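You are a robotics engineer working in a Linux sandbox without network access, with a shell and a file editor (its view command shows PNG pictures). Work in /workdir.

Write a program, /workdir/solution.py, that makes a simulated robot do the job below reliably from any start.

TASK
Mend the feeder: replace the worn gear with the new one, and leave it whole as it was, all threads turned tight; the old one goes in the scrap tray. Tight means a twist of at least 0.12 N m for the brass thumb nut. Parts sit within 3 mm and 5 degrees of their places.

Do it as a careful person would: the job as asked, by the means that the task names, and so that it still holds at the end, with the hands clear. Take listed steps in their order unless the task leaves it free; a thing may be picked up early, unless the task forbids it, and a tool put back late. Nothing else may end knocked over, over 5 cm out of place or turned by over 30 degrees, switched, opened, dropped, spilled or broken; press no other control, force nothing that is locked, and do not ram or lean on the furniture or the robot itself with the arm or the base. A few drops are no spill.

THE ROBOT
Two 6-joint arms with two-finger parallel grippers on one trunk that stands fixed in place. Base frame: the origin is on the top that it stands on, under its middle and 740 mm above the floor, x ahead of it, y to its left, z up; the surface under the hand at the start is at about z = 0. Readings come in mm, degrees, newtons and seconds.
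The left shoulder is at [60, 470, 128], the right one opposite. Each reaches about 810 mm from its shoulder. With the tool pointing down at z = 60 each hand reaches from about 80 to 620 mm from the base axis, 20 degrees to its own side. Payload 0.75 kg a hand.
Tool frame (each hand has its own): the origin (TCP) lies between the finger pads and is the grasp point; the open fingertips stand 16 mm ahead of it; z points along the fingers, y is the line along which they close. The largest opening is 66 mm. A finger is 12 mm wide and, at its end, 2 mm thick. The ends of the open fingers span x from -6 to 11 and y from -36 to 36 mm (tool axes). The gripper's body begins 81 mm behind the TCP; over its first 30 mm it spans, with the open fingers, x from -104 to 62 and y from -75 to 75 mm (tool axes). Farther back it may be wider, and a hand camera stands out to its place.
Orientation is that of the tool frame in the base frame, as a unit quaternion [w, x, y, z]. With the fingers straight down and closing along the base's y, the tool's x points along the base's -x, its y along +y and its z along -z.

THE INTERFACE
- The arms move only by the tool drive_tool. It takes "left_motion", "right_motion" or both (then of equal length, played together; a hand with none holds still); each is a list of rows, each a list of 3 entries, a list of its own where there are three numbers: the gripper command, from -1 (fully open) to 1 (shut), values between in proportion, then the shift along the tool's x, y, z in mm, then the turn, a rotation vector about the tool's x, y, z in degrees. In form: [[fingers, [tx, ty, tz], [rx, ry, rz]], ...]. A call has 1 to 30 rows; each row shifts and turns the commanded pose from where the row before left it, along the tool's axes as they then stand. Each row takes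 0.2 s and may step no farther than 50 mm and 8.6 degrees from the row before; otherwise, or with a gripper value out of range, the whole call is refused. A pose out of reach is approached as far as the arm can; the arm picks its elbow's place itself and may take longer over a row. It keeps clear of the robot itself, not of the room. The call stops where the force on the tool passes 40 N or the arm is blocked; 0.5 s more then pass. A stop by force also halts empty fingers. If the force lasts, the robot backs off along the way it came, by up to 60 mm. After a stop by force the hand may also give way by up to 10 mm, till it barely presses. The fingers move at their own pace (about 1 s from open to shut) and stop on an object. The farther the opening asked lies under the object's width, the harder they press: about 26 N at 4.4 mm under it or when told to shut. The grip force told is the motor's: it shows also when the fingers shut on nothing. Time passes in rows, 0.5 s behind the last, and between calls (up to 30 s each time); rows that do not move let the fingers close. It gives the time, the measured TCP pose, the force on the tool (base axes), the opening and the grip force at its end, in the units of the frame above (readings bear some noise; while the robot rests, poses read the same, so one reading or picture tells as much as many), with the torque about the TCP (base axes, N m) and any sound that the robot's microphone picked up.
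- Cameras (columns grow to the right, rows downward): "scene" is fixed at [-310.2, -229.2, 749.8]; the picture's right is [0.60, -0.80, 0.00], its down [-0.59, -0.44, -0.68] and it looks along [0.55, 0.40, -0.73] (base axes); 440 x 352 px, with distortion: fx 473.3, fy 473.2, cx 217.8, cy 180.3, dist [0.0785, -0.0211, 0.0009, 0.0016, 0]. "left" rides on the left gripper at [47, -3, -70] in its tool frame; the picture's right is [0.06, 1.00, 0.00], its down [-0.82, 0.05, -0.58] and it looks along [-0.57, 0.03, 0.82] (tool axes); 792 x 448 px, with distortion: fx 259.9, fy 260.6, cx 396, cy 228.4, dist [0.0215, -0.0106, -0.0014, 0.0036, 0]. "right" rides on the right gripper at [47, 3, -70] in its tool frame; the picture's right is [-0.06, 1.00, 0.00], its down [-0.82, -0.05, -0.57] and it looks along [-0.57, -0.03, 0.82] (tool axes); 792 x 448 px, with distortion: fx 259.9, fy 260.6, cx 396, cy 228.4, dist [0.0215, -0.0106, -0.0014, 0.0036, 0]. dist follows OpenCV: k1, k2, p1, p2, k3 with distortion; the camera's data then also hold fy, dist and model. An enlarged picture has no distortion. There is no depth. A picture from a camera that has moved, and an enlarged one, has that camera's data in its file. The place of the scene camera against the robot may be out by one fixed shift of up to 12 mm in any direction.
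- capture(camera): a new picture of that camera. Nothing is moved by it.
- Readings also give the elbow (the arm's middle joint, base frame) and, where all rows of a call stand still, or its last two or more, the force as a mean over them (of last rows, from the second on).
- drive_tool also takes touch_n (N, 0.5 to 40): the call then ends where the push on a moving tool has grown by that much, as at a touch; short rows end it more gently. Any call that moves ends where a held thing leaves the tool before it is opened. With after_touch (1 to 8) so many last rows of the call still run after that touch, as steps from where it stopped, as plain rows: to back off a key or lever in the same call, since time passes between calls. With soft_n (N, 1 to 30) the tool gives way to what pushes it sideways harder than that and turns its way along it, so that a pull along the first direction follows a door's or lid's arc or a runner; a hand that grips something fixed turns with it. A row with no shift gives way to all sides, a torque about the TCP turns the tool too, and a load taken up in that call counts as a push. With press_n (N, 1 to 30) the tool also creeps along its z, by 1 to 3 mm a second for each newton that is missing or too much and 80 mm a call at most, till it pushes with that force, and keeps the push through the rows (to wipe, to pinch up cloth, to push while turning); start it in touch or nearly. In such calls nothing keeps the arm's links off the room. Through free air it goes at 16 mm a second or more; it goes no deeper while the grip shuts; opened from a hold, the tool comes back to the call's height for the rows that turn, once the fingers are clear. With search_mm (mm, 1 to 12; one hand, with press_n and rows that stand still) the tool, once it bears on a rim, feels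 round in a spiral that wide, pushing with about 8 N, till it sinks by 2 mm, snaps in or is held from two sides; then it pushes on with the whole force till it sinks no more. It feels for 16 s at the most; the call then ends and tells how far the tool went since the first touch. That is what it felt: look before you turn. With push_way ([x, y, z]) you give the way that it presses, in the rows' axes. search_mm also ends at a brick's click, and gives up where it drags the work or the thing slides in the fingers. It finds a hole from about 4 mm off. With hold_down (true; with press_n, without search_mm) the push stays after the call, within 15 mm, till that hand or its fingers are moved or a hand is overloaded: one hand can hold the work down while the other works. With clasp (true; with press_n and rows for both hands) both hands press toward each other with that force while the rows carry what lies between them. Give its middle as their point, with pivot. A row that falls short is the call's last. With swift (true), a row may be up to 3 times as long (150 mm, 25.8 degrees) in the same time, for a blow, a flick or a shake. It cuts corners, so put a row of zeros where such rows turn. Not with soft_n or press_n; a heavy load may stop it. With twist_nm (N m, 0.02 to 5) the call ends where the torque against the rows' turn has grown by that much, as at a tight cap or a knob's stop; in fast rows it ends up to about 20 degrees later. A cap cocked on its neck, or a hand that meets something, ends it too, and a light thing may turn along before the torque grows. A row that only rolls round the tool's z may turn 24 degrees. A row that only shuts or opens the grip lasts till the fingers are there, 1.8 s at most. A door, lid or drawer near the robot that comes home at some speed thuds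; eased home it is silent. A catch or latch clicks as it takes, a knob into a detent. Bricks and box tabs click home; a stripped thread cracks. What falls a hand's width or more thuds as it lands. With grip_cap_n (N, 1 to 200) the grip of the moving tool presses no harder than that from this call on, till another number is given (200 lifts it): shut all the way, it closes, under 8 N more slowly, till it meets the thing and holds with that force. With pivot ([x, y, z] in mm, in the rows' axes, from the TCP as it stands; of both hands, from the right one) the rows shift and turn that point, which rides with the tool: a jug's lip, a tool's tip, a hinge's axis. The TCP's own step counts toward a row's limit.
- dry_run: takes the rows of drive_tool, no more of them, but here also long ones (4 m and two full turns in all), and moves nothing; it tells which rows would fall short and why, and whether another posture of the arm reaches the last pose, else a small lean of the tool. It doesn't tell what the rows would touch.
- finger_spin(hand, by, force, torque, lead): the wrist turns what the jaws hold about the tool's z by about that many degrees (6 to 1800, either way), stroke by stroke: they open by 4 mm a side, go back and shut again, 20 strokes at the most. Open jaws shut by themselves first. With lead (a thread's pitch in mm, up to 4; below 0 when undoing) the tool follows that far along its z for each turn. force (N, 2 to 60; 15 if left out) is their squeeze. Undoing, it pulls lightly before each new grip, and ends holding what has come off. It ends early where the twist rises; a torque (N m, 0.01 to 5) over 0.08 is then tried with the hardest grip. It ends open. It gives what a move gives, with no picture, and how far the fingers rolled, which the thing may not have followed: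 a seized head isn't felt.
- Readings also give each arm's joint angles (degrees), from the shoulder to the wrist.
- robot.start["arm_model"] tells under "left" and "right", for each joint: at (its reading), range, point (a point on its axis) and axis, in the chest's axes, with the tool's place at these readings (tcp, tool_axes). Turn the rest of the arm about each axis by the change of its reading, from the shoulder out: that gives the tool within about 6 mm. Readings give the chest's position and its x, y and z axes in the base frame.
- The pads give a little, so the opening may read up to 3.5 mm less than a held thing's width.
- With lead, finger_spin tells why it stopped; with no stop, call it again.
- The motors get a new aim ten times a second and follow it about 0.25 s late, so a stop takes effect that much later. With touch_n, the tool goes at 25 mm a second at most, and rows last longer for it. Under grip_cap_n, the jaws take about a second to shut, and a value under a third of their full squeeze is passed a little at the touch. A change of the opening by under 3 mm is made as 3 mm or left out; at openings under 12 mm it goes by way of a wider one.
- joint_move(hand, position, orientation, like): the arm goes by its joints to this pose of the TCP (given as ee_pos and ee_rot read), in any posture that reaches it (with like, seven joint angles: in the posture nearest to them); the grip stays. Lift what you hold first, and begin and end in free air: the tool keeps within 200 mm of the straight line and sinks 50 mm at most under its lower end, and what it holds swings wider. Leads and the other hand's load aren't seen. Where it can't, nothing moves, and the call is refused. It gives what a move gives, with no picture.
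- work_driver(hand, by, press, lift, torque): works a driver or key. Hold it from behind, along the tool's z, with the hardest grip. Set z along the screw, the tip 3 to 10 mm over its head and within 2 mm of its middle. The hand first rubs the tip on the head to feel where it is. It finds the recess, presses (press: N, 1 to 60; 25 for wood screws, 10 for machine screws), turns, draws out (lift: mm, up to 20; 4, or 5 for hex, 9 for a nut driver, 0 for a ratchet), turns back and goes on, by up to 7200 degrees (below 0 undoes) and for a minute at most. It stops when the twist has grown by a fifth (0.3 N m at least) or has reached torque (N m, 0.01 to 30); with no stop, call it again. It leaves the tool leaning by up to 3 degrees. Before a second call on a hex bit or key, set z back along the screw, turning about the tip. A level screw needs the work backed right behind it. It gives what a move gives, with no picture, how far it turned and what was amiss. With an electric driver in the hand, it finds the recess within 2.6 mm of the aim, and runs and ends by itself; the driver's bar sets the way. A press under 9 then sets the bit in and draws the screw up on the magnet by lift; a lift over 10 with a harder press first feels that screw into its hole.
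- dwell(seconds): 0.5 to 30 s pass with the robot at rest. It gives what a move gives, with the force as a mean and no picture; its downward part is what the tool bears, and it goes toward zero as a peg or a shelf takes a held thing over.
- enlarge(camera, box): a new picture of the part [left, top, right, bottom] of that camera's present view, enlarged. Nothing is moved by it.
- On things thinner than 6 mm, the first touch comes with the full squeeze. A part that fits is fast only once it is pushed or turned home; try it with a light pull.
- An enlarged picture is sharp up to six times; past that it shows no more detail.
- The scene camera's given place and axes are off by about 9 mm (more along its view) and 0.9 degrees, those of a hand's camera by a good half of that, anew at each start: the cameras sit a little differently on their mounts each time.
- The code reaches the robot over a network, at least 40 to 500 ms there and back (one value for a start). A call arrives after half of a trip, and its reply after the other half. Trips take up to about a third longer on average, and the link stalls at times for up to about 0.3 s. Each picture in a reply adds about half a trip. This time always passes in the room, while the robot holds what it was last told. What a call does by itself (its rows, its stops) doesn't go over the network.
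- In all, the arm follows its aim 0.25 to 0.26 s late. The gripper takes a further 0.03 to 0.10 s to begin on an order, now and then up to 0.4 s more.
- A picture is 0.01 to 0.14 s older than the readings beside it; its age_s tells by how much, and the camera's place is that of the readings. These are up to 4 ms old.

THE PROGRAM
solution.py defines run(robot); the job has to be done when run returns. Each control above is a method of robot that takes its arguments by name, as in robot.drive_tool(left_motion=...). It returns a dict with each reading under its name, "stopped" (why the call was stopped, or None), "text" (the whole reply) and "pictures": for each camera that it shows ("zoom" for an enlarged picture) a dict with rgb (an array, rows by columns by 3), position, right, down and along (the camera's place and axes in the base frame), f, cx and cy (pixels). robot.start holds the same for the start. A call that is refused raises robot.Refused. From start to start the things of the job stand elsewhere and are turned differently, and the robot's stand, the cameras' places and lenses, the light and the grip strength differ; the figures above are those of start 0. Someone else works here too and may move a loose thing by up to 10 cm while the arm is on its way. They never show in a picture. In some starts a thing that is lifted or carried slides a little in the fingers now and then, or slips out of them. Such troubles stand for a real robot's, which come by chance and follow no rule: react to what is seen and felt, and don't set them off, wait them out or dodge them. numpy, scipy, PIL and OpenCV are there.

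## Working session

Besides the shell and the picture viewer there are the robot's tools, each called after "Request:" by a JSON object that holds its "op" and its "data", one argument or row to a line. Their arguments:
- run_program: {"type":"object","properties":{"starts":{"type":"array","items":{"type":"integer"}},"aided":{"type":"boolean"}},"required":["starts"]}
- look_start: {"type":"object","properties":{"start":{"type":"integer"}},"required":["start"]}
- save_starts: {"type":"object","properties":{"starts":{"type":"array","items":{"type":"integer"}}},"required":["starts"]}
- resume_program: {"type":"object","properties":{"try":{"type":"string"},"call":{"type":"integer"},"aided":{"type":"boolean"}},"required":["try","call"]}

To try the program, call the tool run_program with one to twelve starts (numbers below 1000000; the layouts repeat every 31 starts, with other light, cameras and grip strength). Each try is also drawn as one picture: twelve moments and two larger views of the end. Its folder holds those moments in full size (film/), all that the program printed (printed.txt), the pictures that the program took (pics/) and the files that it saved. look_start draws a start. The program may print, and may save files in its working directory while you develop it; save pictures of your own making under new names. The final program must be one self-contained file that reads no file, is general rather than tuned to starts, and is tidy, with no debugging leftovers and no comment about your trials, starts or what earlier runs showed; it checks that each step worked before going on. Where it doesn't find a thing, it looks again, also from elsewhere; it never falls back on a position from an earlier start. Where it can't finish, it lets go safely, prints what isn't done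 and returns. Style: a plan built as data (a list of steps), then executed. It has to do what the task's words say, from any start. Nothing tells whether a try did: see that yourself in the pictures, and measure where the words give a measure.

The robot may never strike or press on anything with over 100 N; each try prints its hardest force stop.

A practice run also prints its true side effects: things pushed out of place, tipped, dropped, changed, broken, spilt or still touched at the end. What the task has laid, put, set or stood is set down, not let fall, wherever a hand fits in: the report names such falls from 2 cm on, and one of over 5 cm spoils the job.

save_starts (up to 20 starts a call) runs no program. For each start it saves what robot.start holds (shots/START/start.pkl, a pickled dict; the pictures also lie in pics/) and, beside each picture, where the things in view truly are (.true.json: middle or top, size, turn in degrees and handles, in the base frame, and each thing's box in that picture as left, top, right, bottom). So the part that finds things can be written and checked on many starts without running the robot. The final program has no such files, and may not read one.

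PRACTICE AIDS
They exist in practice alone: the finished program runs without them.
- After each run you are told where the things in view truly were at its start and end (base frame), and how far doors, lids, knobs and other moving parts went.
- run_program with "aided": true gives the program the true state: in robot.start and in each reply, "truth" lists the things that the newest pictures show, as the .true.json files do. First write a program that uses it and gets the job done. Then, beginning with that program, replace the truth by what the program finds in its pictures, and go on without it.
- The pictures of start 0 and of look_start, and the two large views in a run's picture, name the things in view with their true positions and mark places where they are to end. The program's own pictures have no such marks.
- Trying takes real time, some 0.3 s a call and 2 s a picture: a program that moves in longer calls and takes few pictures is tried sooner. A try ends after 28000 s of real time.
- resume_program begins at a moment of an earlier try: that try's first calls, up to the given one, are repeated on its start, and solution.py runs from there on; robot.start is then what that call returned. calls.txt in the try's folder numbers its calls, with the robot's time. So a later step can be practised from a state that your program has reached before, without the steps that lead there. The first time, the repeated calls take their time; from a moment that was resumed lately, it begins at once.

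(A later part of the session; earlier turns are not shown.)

```bash
cd /workdir; awk '/== step 12/,0' runs/035_start2/debug.txt | grep -v "lower\|pull \|overview" | cut -c1-200 | head -150
```

```text
930 == step 12 start_nut ('first nut',) call 616
930   grip cost 211.85 slant 32.00 rest 180 to 98.00 room 7.85
944   first nut 25 0.82 [ 0.86  1.25 -3.58 -0.54 -0.91 -1.59] at [ 229.   -138.37   15.35] #155
950   first nut 6 0.97 [ 0.45 -0.46  0.73  1.01  0.77 -2.04] at [ 229.45 -137.92   14.62] #156
955   take first nut [-0.13  0.08 -0.03  0.75  0.03  0.49] 1.70
956   opening 23.10
960   place first nut 11.76 [ 120. -120.] 120.00
970   room 4.00 #157
978   down first nut [ 120.98 -123.1     1.22] 97.84
986   identify first nut [  0.27   0.33   0.88   0.3  -81.51 -70.39  94.85 -80.26] [ 112.2  -130.99   16.73] 88.99 #158
988   first nut 10 0.81 [ 0.66 -2.97 -0.11 -0.14 -0.21  5.35] at [ 111.99 -130.4    13.88] #159
988   grip cost 143.56 slant 0.00 rest 90 to 40.00 room 22.64
994   first nut 25 0.91 [-0.38 -0.54  1.06  0.25 -0.13  5.1 ] at [ 113.11 -130.24   13.35] #160
997   first nut 6 0.81 [ 0.3  -0.89  0.65  0.03  0.22  5.27] at [ 113.55 -129.66   12.46] #161
1003   take first nut [-0.06  0.85  0.85  0.47 -0.12 -0.19] 1.20
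1004   opening 23.30
1008   place first nut 12.16 [ 60. -84.] 150.00
1013   room 4.00 #162
1021   down first nut [ 60.15 -83.86   1.24] 39.96
1032   identify first nut [  0.89   0.45   0.33   0.74 159.1  -22.81 -60.74 105.81] [ 53.21 -91.99   0.91] 0.17 #163
1042   first nut 10 0.89 [ 1.45 -0.33 -0.1   0.13  0.5   7.54] at [ 54.67 -92.3    0.8 ] #164
1042   grip cost 29.50 slant 0.00 rest 0 to False room 26.32
1046   first nut 25 0.92 [-0.08  0.07  0.11  0.1  -0.01 -0.11] at [ 54.59 -92.23   0.91] #165
1048   first nut 6 0.90 [ 0.17  0.01 -0.41 -0.47 -0.07  7.54] at [ 54.76 -92.21   0.5 ] #166
1055   take first nut [ 0.2  -0.78 -0.49  0.37 -0.   -0.41] -0.50
1056   opening 23.30
1059   in hand first nut 0.86 [ 0.12 -0.04  0.01 -0.12  0.2   0.  ] #167
1064     TEXT heard: thud | stopped in row 18 (right hand): the held thing left the tool; the commanded pose is now the measured one
1064     STOPPED stopped in row 18 (right hand): the held thing left the tool; the commanded pose is now the measured one [171.59 -62.34 173.23]
1064 !! Trouble: the first nut slipped out of the fingers.
1092   sighting first nut 1.00 [176.02 -67.39   2.4 ] -0.12 0.25
1092   sighting first nut 0.59 [ 367.26 -165.33    2.48] -0.39 0.51
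1101   identify first nut [  0.69   0.42   0.46   0.51  45.09 -24.65  -7.89   3.59] [176.59 -63.34  -6.41] 2.38 #174
1104   first nut 10 0.48 [ 1.07  0.03 -1.38  0.54 -0.02 -1.83] at [177.66 -63.33  -7.8 ] #175
1104   grip cost 290.47 slant 0.00 rest 0 to False room -2.10
1112   first nut 25 0.36 [-3.56  1.91  2.82  0.02 -0.    0.8 ] at [174.12 -61.41  -4.96] #176
1112 !! Trouble: the first nut is not to be seen.
1140   sighting first nut 1.00 [175.74 -67.74   2.97] 0.06 0.11
1140   sighting first nut 0.59 [ 367.55 -164.47    2.12] -0.26 0.52
1150   identify first nut [  0.85   0.39   0.38   0.7  132.15 -45.57 -22.38  80.26] [175.69 -65.33   1.77] 0.46 #183
1153   first nut 10 0.93 [-0.07  0.13 -0.21 -0.5   0.02 -3.25] at [175.62 -65.2    1.56] #184
1153   grip cost 248.11 slant 33.00 rest 0 to 0.00 room 2.03
1162   first nut 25 0.92 [ 1.89  0.57  0.67  0.52  0.31 11.21] at [177.51 -64.62   2.22] #185
1165   first nut 6 0.91 [-0.96  0.88 -0.25  0.28  0.38 -3.16] at [176.55 -63.74   1.97] #186
1172   take first nut [ 0.7   0.07  1.04  0.24 -0.32 -0.13] -5.70
1173   opening 23.10
1176   place first nut 8.71 [ 216. -108.] 0.00
1183 !! DROP first nut at [ 210.53 -117.77  144.13]
1184     TEXT heard: thud
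1186 !! Trouble: the first nut slipped out of the fingers.
1211   sighting first nut 0.85 [ 217.27 -167.5   -10.54] 0.51 0.85
1211   sighting first nut 0.59 [ 366.85 -165.4     2.9 ] -0.55 0.55
1211   sighting first nut 0.55 [106.13 320.24  -0.  ] -0.63 0.02
1220   identify first nut [  0.6    0.57   0.44   0.62  35.67  27.11 -11.67  41.83] [ 213.16 -160.67    7.58] 176.60 #193
1223   first nut 10 0.82 [-0.3   1.87 -7.81 -0.34 -0.5  -2.96] at [ 213.16 -161.77   15.42] #194
1230   identify first nut [   0.18    0.17    0.32    0.15 -121.72 -137.75  -50.75 -143.3 ] [152.49 295.06  12.91] 89.35 #195
1237   identify first nut [   0.23    0.33    0.21    0.21 -117.81  -46.04  -91.2  -137.02] [ 366.   -158.96   10.94] 42.76 #196
1237   sighting first nut 0.91 [ 216.72 -167.63    9.83] 0.37 179.68
1237   sighting first nut 0.87 [144.68 -23.85  12.57] -57.27 88.99
1237   sighting first nut 0.75 [ 369.78 -160.67    7.05] -39.17 43.12
1237   sighting first nut 0.67 [ 337.25 -234.51   15.59] 9.07 91.54
1237   sighting first nut 0.67 [ 360.13 -254.75    4.16] -74.84 42.97
1237   sighting first nut 0.65 [110.51  10.76  11.82] -58.37 89.47
1237   sighting first nut 0.61 [ 154.63 -307.49   11.18] 175.19 90.04
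1237   sighting first nut 0.60 [ 206.06 -275.35    9.64] 14.80 89.66
1237   sighting first nut 0.57 [355.94   8.9   12.16] -26.41 89.73
1269   identify first nut [  0.66   0.34   0.47   0.61  50.86 -65.82  -6.99  38.28] [ 213.51 -160.03  -10.42] 3.00 #197
1272   identify first nut [  0.     0.29   0.22   0.    -0.   -11.22   6.21  -0.  ] [146.88  10.59  12.85] 89.99 #198
1276   identify first nut [   0.25    0.26    0.31    0.25 -100.7   -97.41  -39.74 -112.72] [ 370.32 -169.34   13.35] 89.90 #199
1279   identify first nut [   0.18    0.27    0.28    0.25 -134.71  -99.13  -45.17 -117.19] [ 370.79 -227.68   15.73] 89.83 #200
1282   identify first nut [   0.2     0.23    0.44    0.15 -126.81 -112.73  -18.25 -157.34] [ 347.99 -259.41    8.66] 89.72 #201
1286   feeder 25 0.97 [-13.3   -3.04   0.55   0.1   -0.09   0.21] at [151.2    3.98   0.55] #202
1286   sighting first nut 0.57 [160.07  11.58  94.54] -57.80 96.06
1300   identify first nut [   0.15    0.27    0.3     0.18  -90.4   -92.54  -61.6  -123.27] [152.88 -15.58  97.69] 84.13 #203
1320   sighting first nut 0.91 [ 212.7  -162.47   -1.02] 0.81 0.66
1320   sighting first nut 0.62 [393.41  18.44  -0.62] 0.03 0.36
1320   sighting first nut 0.59 [384.42 -70.32   0.19] 0.16 0.43
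1331   identify first nut [  0.66   0.37   0.42   0.64  52.34 -55.67 -15.63  49.04] [ 212.96 -159.62   -9.88] 2.71 #210
1334   first nut 10 0.45 [ 0.38  0.47 -2.03 -0.06  0.35  4.18] at [ 213.35 -159.15  -11.9 ] #211
1342   identify first nut [  0.37   0.4    0.34   0.35 -57.13 -26.5  -55.76 -69.58] [403.75  48.2    4.72] 43.03 #212
1349   identify first nut [   0.26    0.35    0.2     0.24 -104.25  -63.8   -79.92 -115.81] [370.93 -70.94   1.28] 42.87 #213
1349   sighting first nut 1.00 [ 212.67 -162.43   17.3 ] 0.81 179.72
1349   sighting first nut 0.82 [ 364.4  -200.04    4.42] -124.77 42.91
1349   sighting first nut 0.75 [145.17 -25.52  11.27] -58.03 89.17
1349   sighting first nut 0.71 [ 332.75 -234.47   15.55] 4.04 89.91
1349   sighting first nut 0.70 [ 417.2  -205.64    8.4 ] 15.89 89.54
1349   sighting first nut 0.68 [ 400.5  -272.36   13.69] -1.18 88.92
1349   sighting first nut 0.68 [387.64   9.8    4.93] 154.77 43.06
1349   sighting first nut 0.66 [365.06  63.11   6.07] 95.13 43.10
1349   sighting first nut 0.65 [334.74  15.76  11.9 ] -178.79 90.02
1349   sighting first nut 0.63 [110.27  13.68  11.32] -58.91 88.92
1349   sighting first nut 0.63 [ 204.56 -272.89   10.4 ] 16.09 89.44
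1349   sighting first nut 0.63 [ 364.12 -165.2     5.11] -55.26 43.18
1349   sighting first nut 0.63 [388.46 -75.54   4.74] -120.54 43.05
1349   sighting first nut 0.62 [341.7  -46.71   2.5 ] -86.83 42.92
1349   sighting first nut 0.61 [169.48 209.72  12.37] 29.59 88.67
1349   sighting first nut 0.61 [373.3  -38.38  13.26] -123.19 90.21
1349   sighting first nut 0.60 [ 376.52 -110.07    3.92] -119.91 43.13
1349   sighting first nut 0.58 [290.29  29.87   4.41] 165.46 42.92
1349   sighting first nut 0.58 [381.2  -14.38   3.81] -33.99 43.02
1349   sighting first nut 0.57 [ 361.5  -259.98   12.71] 5.96 90.12
1382   identify first nut [  0.74   0.33   0.47   0.62  88.75 -70.43  -6.81  40.68] [ 211.81 -161.9    -3.8 ] 0.67 #214
1385   first nut 10 0.84 [ 0.13 -0.09 -0.08 -0.37  0.71  2.69] at [ 211.95 -161.99   -3.88] #215
1385   grip cost 0.12 slant 0.00 rest 0 to False room 17.81
1391   first nut 25 0.80 [ 0.62 -0.29  0.54  0.04 -0.12  2.27] at [ 212.58 -162.26   -3.34] #216
1394   first nut 6 0.82 [ 0.78  0.55 -0.64  0.21 -0.25  2.55] at [ 213.34 -161.71   -3.99] #217
1402   take first nut [ 0.44  0.41  1.25  0.23 -0.08 -0.35] 0.00
1403   opening 23.30
1405   in hand first nut 0.79 [-0.28 -0.   -0.02 -0.2   0.06  0.  ] #218
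1412   feeder 25 0.96 [ 0.17 -0.43  0.19 -0.17  0.05 -0.03] at [150.01   4.1    0.2 ] #219
1416   feeder 0 0.99 [ 0.25  0.61  0.18  0.03  0.06 -0.09] at [151.56   4.51   0.18] #220
1416   in hand first nut 0.77 [ 0.08  0.   -0.23  0.1   1.13 -0.  ] #221
1425     settle 6  [-0.16 -0.77  0.72  0.09 -0.13  0.03]
1425   feeder 0.00 0.99 [-0.3  -0.24  0.07 -0.18  0.11  0.07] at [151.34   4.31   0.08] #222
1425   aim (0, 0) [-0.12 -0.62  0.72  0.1   0.08  0.1 ]
1427   feeder 0.00 0.97 [ 0.32  0.22  0.04  0.08 -0.03 -0.04] at [152.66   4.02   0.05] #223
1427   aim (0, 0) [ 0.37 -0.18  0.06  0.3  -0.26 -0.02]
1434   feeder 0.00 0.96 [ 0.17 -0.27  0.05 -0.21  0.03  0.05] at [152.3    3.77   0.04] #224
1434   in hand first nut 0.81 [-0.09 -0.08  0.21  0.02 -1.09  0.  ] #225
1434   landed [ 0.14  0.05 -4.52  0.81 -2.23 -0.45] 13.70 
1448   feeder 0.00 0.96 [ 0.19  0.79 -0.05  0.27 -0.35 -0.08] at [153.86   4.36  -0.03] #226
1448   in hand first nut 0.75 [ 0.06  0.04 -0.44  0.18 -0.03 -0.  ] #227
1448   pulled [  0.4   -0.31   0.07  -1.63  -0.29 -13.47] -2.50 
1459 == step 13 screw_down ('first nut',) call 891
1459   feeder 0.00 0.98 [-0.56 -0.72 -0.44 -0.16  0.29 -0.22] at [151.14   5.45  -0.44] #228
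1459   first nut 5 0.87 [ 0.05 -0.44 -9.89  0.67  0.03 -7.66] at [169.22 -26.29  80.78] #229
1459   nut at [ 0.05 -0.44 -5.22  0.67 -0.01 -0.  ] reckoned 4.67 
1465   grip [-0.37 -0.19 -0.19  0.07  0.15 -0.01] 13.70
1465 !! Trouble: the fingers missed the first nut.
1472   feeder 25 0.97 [-0.18  0.1   0.15  0.32 -0.14  0.11] at [152.3    4.63   0.16] #230
1476   feeder 0 0.98 [-0.03  0.29  0.53 -0.11  0.13 -0.  ] at [150.88   4.75   0.53] #231
1479   feeder 0.00 0.98 [ 0.07 -0.03 -0.12  0.02  0.07 -0.03] at [151.36   4.23  -0.11] #232
1479   first nut 5 0.84 [ 0.4   0.1  -5.11  0.28 -0.03  8.9 ] at [169.16 -26.88  80.89] #233
1479   nut at [ 0.4   0.1  -5.11  0.28 -0.01  0.  ] reckoned 0.00 
1484   grip [ 0.1   0.13  0.2   0.04 -0.05 -0.03] 13.70
1484 !! Trouble: the fingers missed the first nut.
1491   feeder 25 0.97 [ 0.29 -0.27 -0.45  0.09 -0.22 -0.02] at [151.49   3.46  -0.45] #234
1495   feeder 0 0.99 [-0.33  0.24  0.67 -0.1   0.22  0.  ] at [150.54   4.81   0.67] #235
1497   feeder 0.00 0.99 [ 0.23  0.3   0.02  0.01 -0.04  0.  ] at [151.7    3.89   0.04] #236
1497   first nut 5 0.85 [-0.44  0.06 -5.15  0.63 -0.16 -5.8 ] at [168.86 -25.89  80.86] #237
1497   nut at [-0.44  0.06 -5.15  0.62 -0.19  0.  ] reckoned 0.00 
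1499   grip [ 0.46 -0.28  0.7   0.2   0.05  0.04] 23.10
1510   stroke 269.30 -0.10 8.90 0.00
1516   feeder 0.00 0.99 [ 0.12 -0.09 -0.43  0.02 -0.04 -0.07] at [151.7    3.97  -0.42] #238
1516   first nut 5 0.84 [-0.36  0.2  -5.16  0.39 -0.05  9.94] at [168.82 -25.94  80.83] #239
1516   nut at [-0.36  0.2  -5.16  0.39 -0.02  0.  ] reckoned 0.00 
1519   grip [ 0.18 -0.51 -1.22  0.18 -0.06 -0.54] 13.70
1519 !! Trouble: the fingers missed the first nut.
1525   feeder 25 0.96 [-0.07 -0.27 -0.24  0.19 -0.13  0.03] at [151.32   4.05  -0.25] #240
1529   feeder 0 0.98 [ 0.04 -0.05  0.37 -0.25  0.13  0.05] at [150.09   4.17   0.37] #241
```

```bash
cd /workdir/dev; cat show.py; python3 show.py 035_start2 193 194 197 214 215 216 217 218 155 156 163 164 -c
```

```text
from lib import *
# usage: show.py run idx... [-h height] [-c cols] [-p] (plain) [-f] (full)
args=sys.argv[2:];h=380;cols=3;plain='-p' in args;full='-f' in args;args=[a for a in args if a not in('-p','-f')]
if '-h' in args:i=args.index('-h');h=int(args[i+1]);del args[i:i+2]
if '-c' in args:i=args.index('-c');cols=int(args[i+1]);del args[i:i+2]
L=load(sys.argv[1]);TH={t.name:t for t in make_things()};ims=[]
for i in args:
    e=L[int(i)];v=V(e)
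    if e['T'] is None or plain:im=(255*(v.rgb/255.)**0.75).astype(np.uint8)[:,:,::-1].copy()
    else:
        hide=[(finger_shape(round(e['w'])),inv(e['cam']))]+[(TH[n].shape,T) for n,T in e['things'].items() if n not in(e['tag'],'scrap tray')]
        im=draw(v,[(TH[e['tag']].shape,e['T'])],hide=hide,crop=not full)
    im=cv2.resize(im,(im.shape[1]*h//im.shape[0],h),interpolation=cv2.INTER_AREA);cv2.putText(im,'#%s %s t%.0f'%(i,e['tag'],e['t']),(4,16),0,.55,(0,255,255),1);ims.append(im)
mont(ims,'/workdir/tmp/m.png',cols,h)Traceback (most recent call last):
  File "/workdir/dev/show.py", line 5, in <module>
    if '-c' in args:i=args.index('-c');cols=int(args[i+1]);del args[i:i+2]
                                                ~~~~^^^^^
IndexError: list index out of range
```

View /workdir/tmp/m.png

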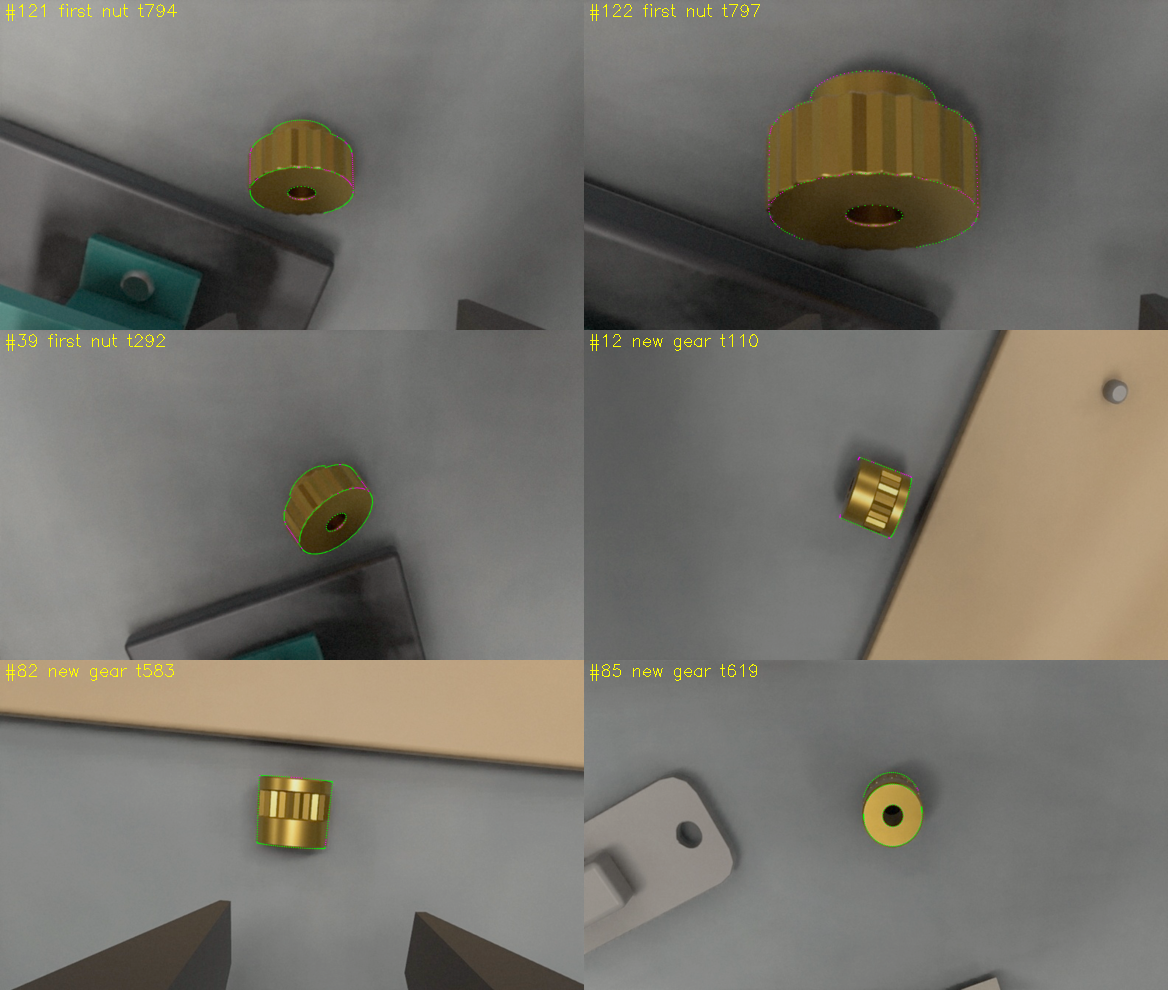

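```bash
cd /workdir/dev; python3 show.py 035_start2 193 194 197 214 215 216 217 218 155 156 163 164 -c 4 -h 300
```

```text
(no output)
```

View /workdir/tmp/m.png

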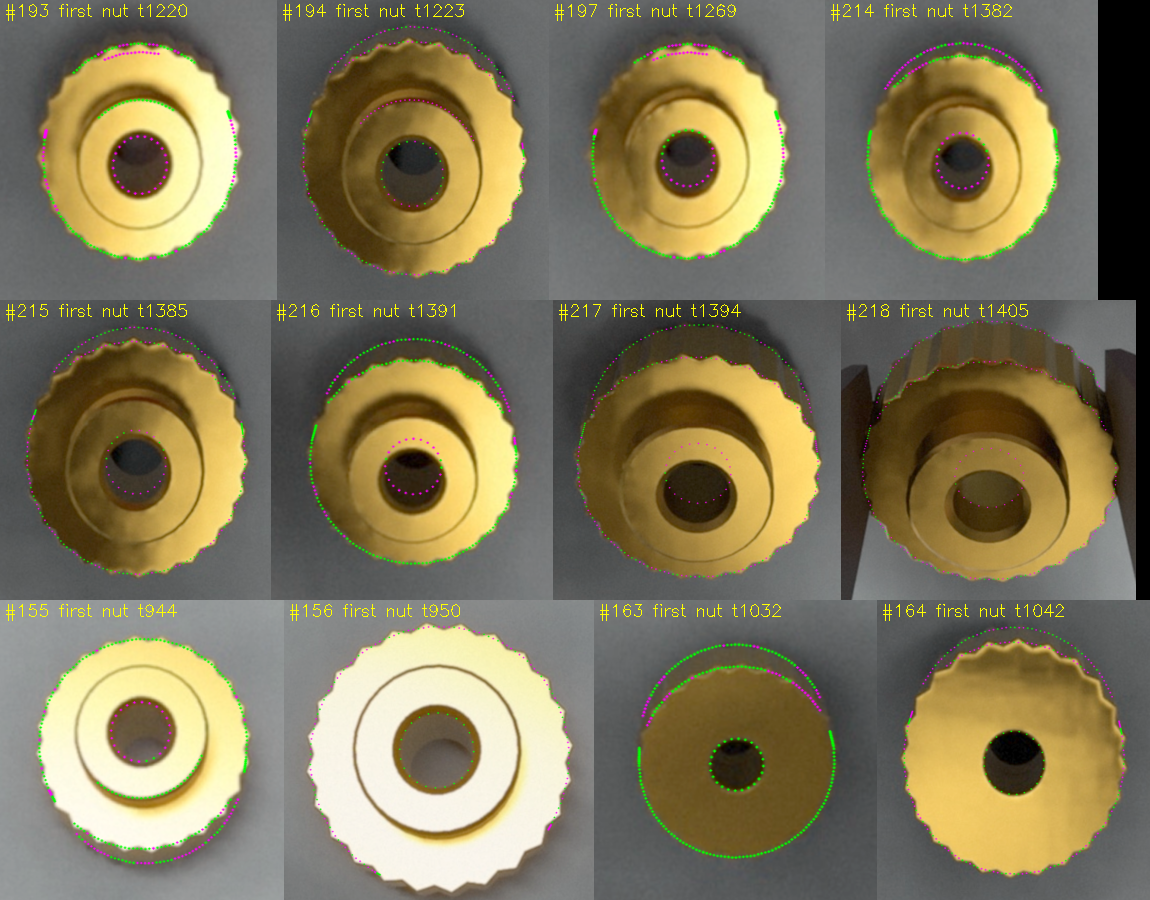

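```bash
cd /workdir; echo START0; awk '$1>=1700' runs/035_start0/debug.txt | grep -v "lower\|pull \|overview\|sighting" | cut -c1-170 | head -70; echo START5; awk '$1>=960 && $1<1130' runs/035_start5/debug.txt | grep -v "lower\|pull \|overview" | cut -c1-170 | head -50
```

```text
START0
1704   first nut 10 0.30 [-5.1   5.22 -6.63  0.21 -0.07 -5.04] at [ 99.74  82.26 100.01] #278
1704 !! Trouble: the first nut cannot be found.
1738   identify first nut [ 0.    0.    0.23  0.   -0.   -0.    3.91 -0.  ] [60.92 37.98 14.12] 89.77 #285
1742   identify first nut [   0.24    0.3     0.27    0.18 -105.83  -55.82  -84.1  -149.58] [323.49  25.47   1.67] 43.02 #286
1775   identify first nut [  0.31   0.33   0.41   0.26 -74.89 -71.85 -19.68 -99.92] [ 185.53 -144.31   13.48] 90.04 #287
1782   identify first nut [   0.19    0.23    0.66    0.23 -130.6  -110.84   43.88 -124.19] [272.38   0.63  12.3 ] 88.45 #288
1785   first nut 10 0.66 [ 2.98  6.21 -1.28 -0.07  3.56  4.61] at [275.49   0.35  18.71] #289
1785   grip cost 346.73 slant 33.00 rest 90 to 18.00 room 35.61
1796   first nut 25 0.24 [-1.8  14.3  -5.93 -0.    4.05 -0.03] at [275.79   6.59  32.99] #290
1796 !! Trouble: the first nut is not to be seen.
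1837   identify first nut [   0.26    0.29    0.32    0.24 -103.03  -68.1   -37.74 -122.56] [298.49  10.08   9.65] 89.77 #297
1841   identify first nut [   0.19    0.37    0.52    0.21 -130.71  -26.48    3.75 -136.44] [354.73  60.04   6.46] 90.42 #298
1874   identify first nut [   0.15    0.17    0.23    0.16 -140.49 -133.86 -107.01 -146.92] [116.09 -80.31  11.6 ] 89.72 #299
1881   identify first nut [   0.24    0.32    0.23    0.23 -112.64  -74.64 -104.48 -126.27] [269.68  -5.3    4.6 ] 42.44 #300
1885   identify first nut [  0.43   0.5    0.34   0.4  -31.79   1.08 -58.49 -46.78] [424.18  33.57   0.17] 43.66 #301
1888   identify first nut [   0.21    0.25    0.35    0.2  -124.41 -104.49  -47.89 -138.86] [303.48  62.2   10.34] 90.09 #302
1896   identify first nut [   0.28    0.39    0.54    0.26  -90.37  -28.24    9.59 -106.81] [339.97  -7.4   19.76] 90.32 #303
1904   feeder 25 0.82 [-0.48 -0.7  -0.29 -0.01  0.05 -0.16] at [123.91  59.73  -0.29] #304
1912   identify first nut [  0.21   0.47   0.12   0.24 -39.09  -6.3  -35.94 -43.77] [91.34 77.38 62.99] 44.37 #305
1946   identify first nut [   0.26    0.23    0.43    0.22  -93.97 -117.29  -21.4  -116.95] [248.76 -32.89   9.12] 87.99 #312
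1956   identify first nut [  0.39   0.43   0.38   0.35 -47.43 -30.27 -53.02 -70.69] [398.23 130.34   6.97] 42.65 #313
1959   identify first nut [   0.25    0.38    0.49    0.27 -102.12  -44.81   -2.1  -106.31] [356.4  133.38   4.19] 89.09 #314
1966   identify first nut [   0.21    0.27    0.24    0.18  -88.87  -76.94 -104.64 -149.56] [287.06  21.6    9.68] 43.41 #315
1974   identify first nut [   0.25    0.32    0.31    0.28 -102.46  -62.59  -38.83 -104.  ] [301.41  11.11  11.44] 90.54 #316
2007   identify first nut [   0.23    0.37    0.49    0.19 -110.72  -45.73   -2.5  -135.26] [356.28 133.76   3.53] 89.16 #317
2010   identify first nut [   0.26    0.23    0.23    0.16 -101.65 -117.15 -109.92 -160.18] [360.05  12.77  -2.04] 1.04 #318
2013   identify first nut [  0.4    0.41   0.43   0.39 -45.17 -40.44 -32.78 -51.93] [388.86 135.57  15.15] 90.00 #319
2017   identify first nut [   0.34    0.31    0.46    0.26  -68.07  -70.38   -8.74 -108.24] [349.65 122.99   8.76] 90.24 #320
2021   identify first nut [   0.26    0.23    0.31    0.17 -101.4  -112.82  -70.05 -151.35] [256.07 -18.39  12.82] 92.25 #321
2024   feeder 25 0.94 [-0.03  0.39  0.11  0.02  0.04 -0.06] at [123.98  59.2    0.11] #322
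2033   identify first nut [  0.46   0.38   0.09   0.15  12.95 -10.23 -23.73 -33.97] [89.18 70.79 54.07] 4.83 #323
2067   identify first nut [   0.23    0.3     0.27    0.21 -118.    -51.65  -95.37 -138.  ] [323.87  28.83   5.95] 43.06 #330
2069   identify first nut [   0.29    0.29    0.24    0.21  -91.4   -88.81 -106.64 -135.68] [357.91  23.07   8.84] 44.64 #331
2101   identify first nut [   0.14    0.14    0.19    0.13 -135.04 -148.64 -112.37 -148.49] [ 182.99 -495.34   11.2 ] 90.88 #332
2106   identify first nut [  0.28   0.34   0.29   0.27 -89.92 -65.54 -76.14 -97.18] [ 108.71 -150.4    12.18] 43.28 #333
2109   identify first nut [   0.14    0.27    0.32    0.2  -150.44  -79.06  -63.93 -137.82] [244.38 -19.48  15.75] 91.36 #334
2117   identify first nut [   0.23    0.26    0.24    0.2  -113.02 -100.75  -94.09 -137.21] [328.93  63.25  12.44] 89.67 #335
2121   identify first nut [  0.31   0.36   0.43   0.32 -80.91 -54.46 -27.92 -82.91] [385.67 244.06   9.01] 90.54 #336
2125   feeder 25 0.82 [ 0.14 -0.12 -0.17 -0.03 -0.05  0.08] at [123.44  59.07  -0.17] #337
2132   identify first nut [  0.27   0.31   0.45   0.28 -47.47 -55.1  -10.03 -34.91] [93.56 71.54 72.02] 79.26 #338
2136   identify first nut [  0.25   0.24   0.57   0.21 -12.46 -17.64  27.94  -9.53] [127.02  32.19  69.64] 92.23 #339
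2138   first nut 10 0.51 [-0.29 -0.28  0.61  0.    0.02 -0.  ] at [127.33  32.1   69.1 ] #340
2138   grip cost 443.51 slant 32.00 rest 90 to 10.00 room -5.77
2146   first nut 25 0.71 [  8.09  -2.41 -11.48   0.02  -1.58   5.22] at [113.71  28.66  66.68] #341
2149     TEXT stops so far: 1, the hardest at 46 N | stopped in row 6 (left hand): the force on the tool passed its limit at 46 N (the readings are from after the stop); 
2149     STOPPED stopped in row 6 (left hand): the force on the tool passed its limit at 46 N (the readings are from after the stop); the commanded pose is now the measur
2149 !! Trouble: the left arm met something on its way.
2150     TEXT stops so far: 1, the hardest at 46 N
2152     TEXT stops so far: 1, the hardest at 46 N
2153     TEXT stops so far: 1, the hardest at 46 N
2153   grip cost 421.55 slant 16.00 rest 90 to 24.00 room -4.47
2155     TEXT stops so far: 1, the hardest at 46 N
2156     TEXT stops so far: 1, the hardest at 46 N
2156   first nut 25 0.45 [-1.5   0.6   2.31 -0.02 -3.87  0.14] at [116.38  29.37  67.28] #342
2156 !! Trouble: the first nut is not to be seen.
2158     TEXT stops so far: 1, the hardest at 46 N
2160     TEXT stops so far: 1, the hardest at 46 N
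2164     TEXT stops so far: 1, the hardest at 46 N
2165     TEXT stops so far: 1, the hardest at 46 N
2166     TEXT stops so far: 1, the hardest at 46 N
2166 !! Not done from 12 start_nut ('first nut',)
START5
962   in hand first nut 0.82 [-0.49 -0.01 -0.04  0.36  1.35 -0.01] #128
965 !! DROP first nut at [ 95.02 -81.72 148.46]
966     TEXT heard: thud
968 !! Trouble: the first nut slipped out of the fingers.
1002   sighting first nut 0.59 [331.28 223.15   0.22] -0.09 0.31
1002   sighting first nut 0.56 [339.18 -26.66  -1.32] -0.05 0.22
1002   sighting first nut 0.56 [  91.51 -139.68   -2.23] -0.33 0.60
1002   sighting first nut 0.56 [316.69  21.55  -2.47] -0.36 0.36
1013   identify first nut [  0.37   0.72   0.42   0.55 -46.93  94.53 -16.35  15.15] [  99.76 -144.42    4.5 ] 45.89 #135
1016   first nut 10 0.62 [-0.16 -1.18  0.55  1.77 -0.7  -6.04] at [  98.88 -143.96    3.86] #136
1016   grip cost 505.85 slant 0.00 rest 43 to 0.00 room -8.79
1026   first nut 25 0.70 [-0.3   0.17  2.38  1.66  0.98  6.43] at [  97.49 -143.19    5.66] #137
1030   first nut 6 0.68 [ 0.13  0.42  0.24  0.23 -0.43 -6.84] at [  97.57 -143.34    6.12] #138
1036     TEXT stops so far: 1, the hardest at 41 N | stopped in row 2 (right hand): the force on the tool passed its limit at 41 N (the readings are from after the stop);
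1036     STOPPED stopped in row 2 (right hand): the force on the tool passed its limit at 41 N (the readings are from after the stop); the commanded pose is now the measu
1037     TEXT stops so far: 1, the hardest at 41 N
1038     TEXT stops so far: 1, the hardest at 41 N
1038     settle 4 blocked [ 1.67 -4.59 -4.7  -1.18  0.   -0.27]
1038   take first nut [ 1.67 -4.59 -4.7  -1.18  0.   -0.27] 20.40
1038 !! Trouble: the fingers do not get round the first nut.
1040     TEXT stops so far: 1, the hardest at 41 N
1041     TEXT stops so far: 1, the hardest at 41 N
1044     TEXT stops so far: 1, the hardest at 41 N
1044   grip cost 491.69 slant 16.00 rest 43 to 18.43 room -7.92
1045     TEXT stops so far: 1, the hardest at 41 N
1052     TEXT stops so far: 1, the hardest at 41 N
1054     TEXT stops so far: 1, the hardest at 41 N
1054   first nut 25 0.44 [ -0.4    5.77 -10.27  -0.41  -5.43  -5.15] at [ 108.6  -146.33    3.24] #139
1054 !! Trouble: the first nut is not to be seen.
1056     TEXT stops so far: 1, the hardest at 41 N
1057     TEXT stops so far: 1, the hardest at 41 N
1059     TEXT stops so far: 1, the hardest at 41 N
1063     TEXT stops so far: 1, the hardest at 41 N
1065     TEXT stops so far: 1, the hardest at 41 N
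1068     TEXT stops so far: 1, the hardest at 41 N
1071     TEXT stops so far: 1, the hardest at 41 N
1075     TEXT stops so far: 1, the hardest at 41 N
1078     TEXT stops so far: 1, the hardest at 41 N
1080     TEXT stops so far: 1, the hardest at 41 N
1082     TEXT stops so far: 1, the hardest at 41 N
1086     TEXT stops so far: 1, the hardest at 41 N
1086   sighting first nut 1.00 [ 105.73 -148.84   -1.78] -0.41 0.23
1086   sighting first nut 0.58 [314.48  21.01   0.34] -0.16 0.36
1086   sighting first nut 0.58 [355.32 174.2   -0.01] -0.21 0.03
1086   sighting first nut 0.57 [350.24 313.89   2.48] 0.31 1.08
1086   sighting first nut 0.56 [397.72 187.19   0.12] 0.17 0.16
1097     TEXT stops so far: 1, the hardest at 41 N
1097   identify first nut [  0.84   0.35   0.36   0.54 126.71 -59.78 -36.08  17.4 ] [ 104.21 -144.02   -0.04] 0.25 #146
1100     TEXT stops so far: 1, the hardest at 41 N
1100   first nut 10 0.79 [-0.57  0.55  1.61 -0.85  0.26  5.07] at [ 103.66 -143.44    1.57] #147
```

```bash
cd /workdir; echo START4; awk '$1>=1160 && $1<1470' runs/035_start4/debug.txt | grep -v "lower\|pull \|overview\|in hand" | cut -c1-170 | head -90; echo START1; awk '$1>=520 && $1<760' runs/035_start1/debug.txt | grep -v "lower\|pull \|overview" | cut -c1-170 | head -70
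```

```text
START4
1162 !! DROP second nut at [ 22.67 108.29 113.15]
1164     TEXT heard: thud
1165 !! Trouble: the second nut slipped out of the fingers.
1192   sighting second nut 0.92 [ 82.48 124.07  -0.66] 0.23 0.35
1192   sighting second nut 0.56 [323.83 -13.5   -0.69] -0.04 0.31
1192   sighting second nut 0.55 [  97.31 -162.91   -1.07] -0.57 0.11
1205   identify second nut [ 0.67  0.52  0.48  0.69 62.75  6.68 -4.25 77.9 ] [ 83.15 126.86  21.42] 176.72 #192
1208   second nut 10 0.52 [ 0.13 -0.54 -2.2   0.2   0.19  3.33] at [ 83.94 127.85  23.64] #193
1208   grip cost 211.08 slant 32.00 rest 180 to 98.00 room 32.97
1217   second nut 25 0.61 [-0.39 -1.51  2.88  0.08  0.12  0.  ] at [ 83.56 129.36  20.77] #194
1220   second nut 6 0.50 [ 0.09 -0.03  0.61 -0.16  0.55  0.18] at [ 83.65 129.4   20.16] #195
1228   take second nut [-0.13  0.92 -0.21  0.33 -0.02  0.21] 15.90
1230   opening 23.60
1233   place second nut 13.73 [168. 216.] -30.00
1240   room 0.00 #196
1240   place second nut 14.74 [192. 240.] -30.00
1245   room 0.00 #197
1245   place second nut 15.87 [216. 264.] -30.00
1249   room 0.00 #198
1249   place second nut 16.81 [264. 276.] 0.00
1255   room 0.00 #199
1255 !! Trouble: there is no free place for the second nut.
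1259   place second nut 18.35 [276. 312.] 0.00
1262   room 0.00 #200
1262   place second nut 19.41 [288. 336.] 0.00
1265   room 0.00 #201
1265   place second nut 26.71 [240. 372.] 150.00
1272   room 19.99 #202
1280   down second nut [242.   373.38   2.08] 97.29
1290   identify second nut [   0.31    0.35    0.9     0.25  -74.92  -62.37   84.65 -103.31] [249.96 380.83  17.58] 88.81 #203
1294   second nut 10 0.95 [ 1.29 -2.39 -0.2   0.36 -0.04 -0.03] at [251.08 380.06  15.33] #204
1294   grip cost 121.75 slant 32.00 rest 90 to 10.00 room 145.00
1300   second nut 25 0.91 [-3.61 -4.19  0.02 -0.76 -0.27 -5.1 ] at [248.04 382.01  11.15] #205
1304   second nut 6 0.86 [ 0.35  0.27  0.07 -0.05  0.04 -5.41] at [248.3  381.76  11.41] #206
1311   take second nut [-0.33  0.22 -0.46 -0.5   0.07  0.21] -5.70
1313   opening 23.20
1316   place second nut 21.71 [252. 348.] -30.00
1320   room 28.00 #207
1328   down second nut [253.78 347.57  -2.51] 8.30
1338   identify second nut [  0.89   0.46   0.44   0.51 147.01 -18.03 -13.12   4.58] [252.44 344.97   0.47] 0.35 #208
1343   second nut 10 0.87 [ 0.53  0.38 -0.32  0.33  0.26  9.24] at [252.98 345.34   0.15] #209
1343   grip cost 4.44 slant 0.00 rest 0 to False room 179.77
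1348   second nut 25 0.90 [-0.11  0.7   0.92 -0.11 -0.09  8.88] at [252.9  346.04   1.08] #210
1352   second nut 6 0.88 [ 0.02  0.33 -0.35 -0.1  -0.36 -5.82] at [252.93 346.37   0.73] #211
1355   take second nut [-0.09  0.44  1.32  0.12  0.1  -0.07] 4.50
1357   opening 23.20
1368   feeder 25 0.98 [ 1.3   0.87  0.84 -0.36 -0.72 -0.17] at [177.47  56.93   0.94] #213
1372   feeder 0 0.99 [-0.2   0.14  0.04  0.   -0.08 -0.01] at [179.13  61.21   0.08] #214
1382     settle 6  [ 0.33  0.35  0.19 -0.14  0.04 -0.04]
1382   feeder 0.00 0.98 [-0.19 -0.11  0.3  -0.01 -0.03  0.04] at [179.04  62.12   0.31] #216
1382   aim (0, 0) [ 0.21  0.59  0.48 -0.17  0.05 -0.  ]
1385   feeder 0.00 0.99 [-0.31  0.34 -0.25  0.02  0.03  0.07] at [179.43  62.62  -0.25] #217
1385   aim (0, 0) [ 0.47  0.19  0.15 -0.2  -0.19  0.11]
1389   feeder 0.00 0.98 [ 0.16 -0.21  0.02 -0.01  0.01 -0.06] at [179.13  62.29   0.02] #218
1389   landed [ 0.18  0.08  5.8   0.29 -0.77  0.16] 8.00 
1404   feeder 0.00 0.93 [ 0.1  -0.32  0.19 -0.26 -0.    0.05] at [178.87  62.16   0.19] #220
1404   pulled [  -0.03   -0.31    4.69    0.26    0.6  -132.47] -11.90 
1414 == step 15 screw_down ('second nut',) call 853
1414   feeder 0.00 0.96 [-1.56 -0.02 -0.33  0.2   0.21  0.14] at [180.16  63.68  -0.31] #222
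1414   second nut 5 0.95 [-0.1  -0.05 -0.13 -0.    0.24 -3.33] at [179.38  97.71  90.54] #223
1414   nut at [-0.1  -0.05  4.53  0.    0.24  0.  ] reckoned 4.67 
1417   grip [ 0.13 -0.13 -0.82 -0.17 -0.1  -0.22] 23.20
1422   stroke 269.72 0.02 -0.40 3.92
1426   feeder 0.00 0.68 [ 1.05  0.46 -0.11  0.03  0.01 -0.61] at [179.65  61.59  -0.12] #224
1426   second nut 5 0.95 [-4.3  -0.   -0.58  0.09  0.07 -1.86] at [180.17 100.75  89.34] #225
1426   nut at [-4.3  -0.    3.34  0.09  0.07 -0.  ] reckoned 3.92 
1426 !! Trouble: the second nut is not on its stud.
1437   feeder 25 0.98 [-2.87 -0.17 -0.01  0.17 -0.12  0.  ] at [179.37  64.34  -0.02] #226
1437   second nut 12 0.86 [-0.29 -0.07  3.8  -0.35  0.7  -1.66] at [178.76 100.26  89.78] #227
1446   feeder 25 0.99 [-0.64  0.03 -0.32 -0.14  0.05 -0.03] at [178.28  65.56  -0.32] #228
1450   feeder 0 1.00 [ 0.19  0.17  0.47 -0.05 -0.11  0.04] at [179.24  65.28   0.48] #229
1454   feeder 0.00 0.98 [ 0.03 -0.09  0.25  0.02 -0.05 -0.04] at [179.43  65.87   0.26] #230
1454   second nut 5 0.95 [ 0.19  0.01  0.06  0.16 -0.19 -1.59] at [179.94 101.25  89.86] #231
1454   nut at [-0.1  -0.06  3.86 -0.18  0.51  0.  ] reckoned 3.80 
1461   grip [-0.15  0.09 -0.51 -0.13 -0.05 -0.07] 23.20
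1465   stroke 269.70 -0.04 -0.70 3.05
START1
520   in hand worn gear 0.90 [-0.16 -0.   -0.32 -0.04 -0.04  0.  ] #83
521 !! DROP worn gear at [141.4  -24.19 123.97]
523 !! Trouble: the worn gear slipped out of the fingers.
532   feeder 25 0.95 [-0.84 -1.1   0.04  0.25  0.27 -0.  ] at [141.   -20.97   0.04] #84
532   worn gear 12 0.06 [ 7.66 -7.36 -5.31  0.01 -0.    0.29] at [128.94 -25.57  52.69] #85
558   sighting worn gear 0.64 [342.44 259.27   3.84] -0.81 0.75
558   sighting worn gear 0.59 [279.79 101.34   1.44] -0.15 1.50
558   sighting worn gear 0.58 [ 198.35 -342.67    1.97] -1.21 1.69
558   sighting worn gear 0.58 [190.91  10.5    0.83] 0.40 0.14
558   sighting worn gear 0.55 [316.71 182.84  -0.26] -0.13 0.28
571   identify worn gear [  0.16   0.44 -50.35   7.27] [ 217.93 -344.32   10.55] 89.63 #92
578   identify worn gear [ 0.  0. -0. -0.] [162.59 -22.08   0.81] 0.00 #93
583   identify worn gear [  0.29   0.31 -67.18 -33.65] [365.14 302.07  11.54] 90.89 #94
586   identify worn gear [  0.23   0.4  -85.1  -30.47] [278.27 133.11   9.96] 89.69 #95
590   identify worn gear [  0.35   0.39 -47.31 -18.71] [339.44 185.98   1.24] 89.79 #96
590   sighting worn gear 0.80 [313.16 107.63   8.39] 19.05 89.85
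590   sighting worn gear 0.77 [303.16  72.32   7.12] 3.14 90.09
590   sighting worn gear 0.76 [264.46 -91.26  15.36] -2.24 90.06
590   sighting worn gear 0.72 [286.34 131.2    7.44] -151.82 89.44
590   sighting worn gear 0.70 [279.42 105.73   1.72] 19.49 89.99
590   sighting worn gear 0.70 [352.55  63.01   7.97] 160.20 90.02
590   sighting worn gear 0.62 [298.07 224.32   8.61] 139.29 90.19
590   sighting worn gear 0.61 [316.3  175.33   6.74] 159.54 89.93
590   sighting worn gear 0.61 [280.77 201.5    7.01] -19.28 89.93
590   sighting worn gear 0.59 [325.07 -75.44   8.33] -6.24 89.73
590   sighting worn gear 0.58 [328.95 137.32   8.08] -173.74 90.00
590   sighting worn gear 0.57 [346.5  252.09   9.17] -142.31 89.71
613   identify worn gear [ 0.5   0.64 -1.55 24.08] [282.56  87.37   5.65] 90.11 #97
616   worn gear 10 0.33 [ 4.08 -1.3  -9.56 -0.03  0.37  0.  ] at [283.48  97.74   4.34] #98
619   identify worn gear [  0.39   0.47 -35.99  -7.56] [281.95 102.06   3.06] 89.86 #99
627   identify worn gear [  0.2    0.33 -95.18 -31.  ] [291.28 -64.54  16.35] 90.16 #100
634   identify worn gear [   0.16    0.38 -105.74  -34.81] [297.51 132.69   6.11] 89.82 #101
636   identify worn gear [  0.21   0.46 -92.11 -11.92] [295.01  76.08   7.01] 90.13 #102
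644   feeder 25 0.95 [-0.11  1.14 -0.56  0.    0.01  0.01] at [139.97 -22.22  -0.55] #103
644   sighting worn gear 0.94 [170.48  -9.49  62.68] 0.49 2.79
644   sighting worn gear 0.56 [153.49 -60.31  65.98] 153.80 84.55
652   identify worn gear [  0.72   0.25  52.38 -42.93] [169.78  -5.59  61.39] 4.43 #104
654   worn gear 10 0.46 [-1.21 -0.8   0.76  0.1   0.02  0.96] at [168.59  -6.41  62.15] #105
654   grip cost 102.23 slant 0.00 rest 0 to 0.00 room 7.85
661   worn gear 25 0.78 [ 0.74 -0.6  -1.03  0.04  0.22  0.21] at [169.34  -6.99  61.12] #106
663   worn gear 6 0.66 [ 0.37  0.04 -1.45 -0.07 -0.22  0.65] at [169.7   -6.94  59.68] #107
671   take worn gear [-0.52  0.16 -0.28  0.22 -0.1   0.14] -1.00
672   opening 14.90
675   place worn gear 10.64 [  60. -276.] 0.00
679   room 5.60 #108
688   down worn gear [  60.23 -274.67   -5.79] 0.50
694   identify worn gear [  0.79   0.36  73.9  -37.41] [  59.49 -276.66    4.56] 0.44 #109
697   worn gear 10 0.73 [-0.35  0.35 -1.47 -0.05  0.15 -0.18] at [  59.14 -276.31    3.08] #110
697   grip cost 0.02 slant 0.00 rest 0 to False room 22.34
702   worn gear 25 0.85 [ 0.62 -0.35 -0.38  0.14 -0.12 -0.29] at [  59.75 -276.66    2.7 ] #111
704   worn gear 6 0.67 [ 0.25  0.09 -1.36 -0.4   0.07  0.29] at [  60.   -276.57    1.34] #112
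709   take worn gear [ 0.22  0.43  0.48  0.31  0.02 -0.04] -3.50
710   opening 14.90
713   in hand worn gear 0.74 [-0.99 -0.01  1.47 -0.17 -0.37  0.  ] #113
716   scrap tray 25 1.00 [-0.66 -1.26  0.18 -0.18  0.02 -0.17] at [  45.97 -176.56   -0.67] #114
718   in hand worn gear 0.75 [-0.02  0.   -0.06  0.01 -0.05  0.  ] #115
724   down worn gear [  45.79 -174.7     3.83] 0.90
728   worn gear 5 0.39 [ 0.08 -0.45  0.55 -0.4  -0.05  0.07] at [  45.86 -174.78    4.59] #116
728 !! Trouble: the worn gear is not to be seen.
757   sighting worn gear 0.81 [  48.7  -177.84    9.55] 0.36 0.65
757   sighting worn gear 0.59 [ 197.88 -343.65    2.54] -1.76 1.62
757   sighting worn gear 0.58 [278.87 103.28   0.34] -0.28 0.97
757   sighting worn gear 0.58 [316.9  183.39  -0.21] -0.01 0.30
757   sighting worn gear 0.56 [267.14 -84.81   0.65] 0.32 0.38
```

```bash
cd /workdir/dev; python3 show.py 035_start4 196 199 193 224 -c 2 -h 300 -f; cp ../tmp/m.png ../tmp/m1.png; python3 show.py 035_start5 135 137 138 139 -c 2 -h 300 -f; python3 -c "
import cv2,numpy as np
a=cv2.imread('/workdir/tmp/m1.png');b=cv2.imread('/workdir/tmp/m.png');w=min(a.shape[1],b.shape[1]);cv2.imwrite('/workdir/tmp/m.png',np.vstack([a[:,:w],b[:,:w]]))"
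```

```text
(no output)
```

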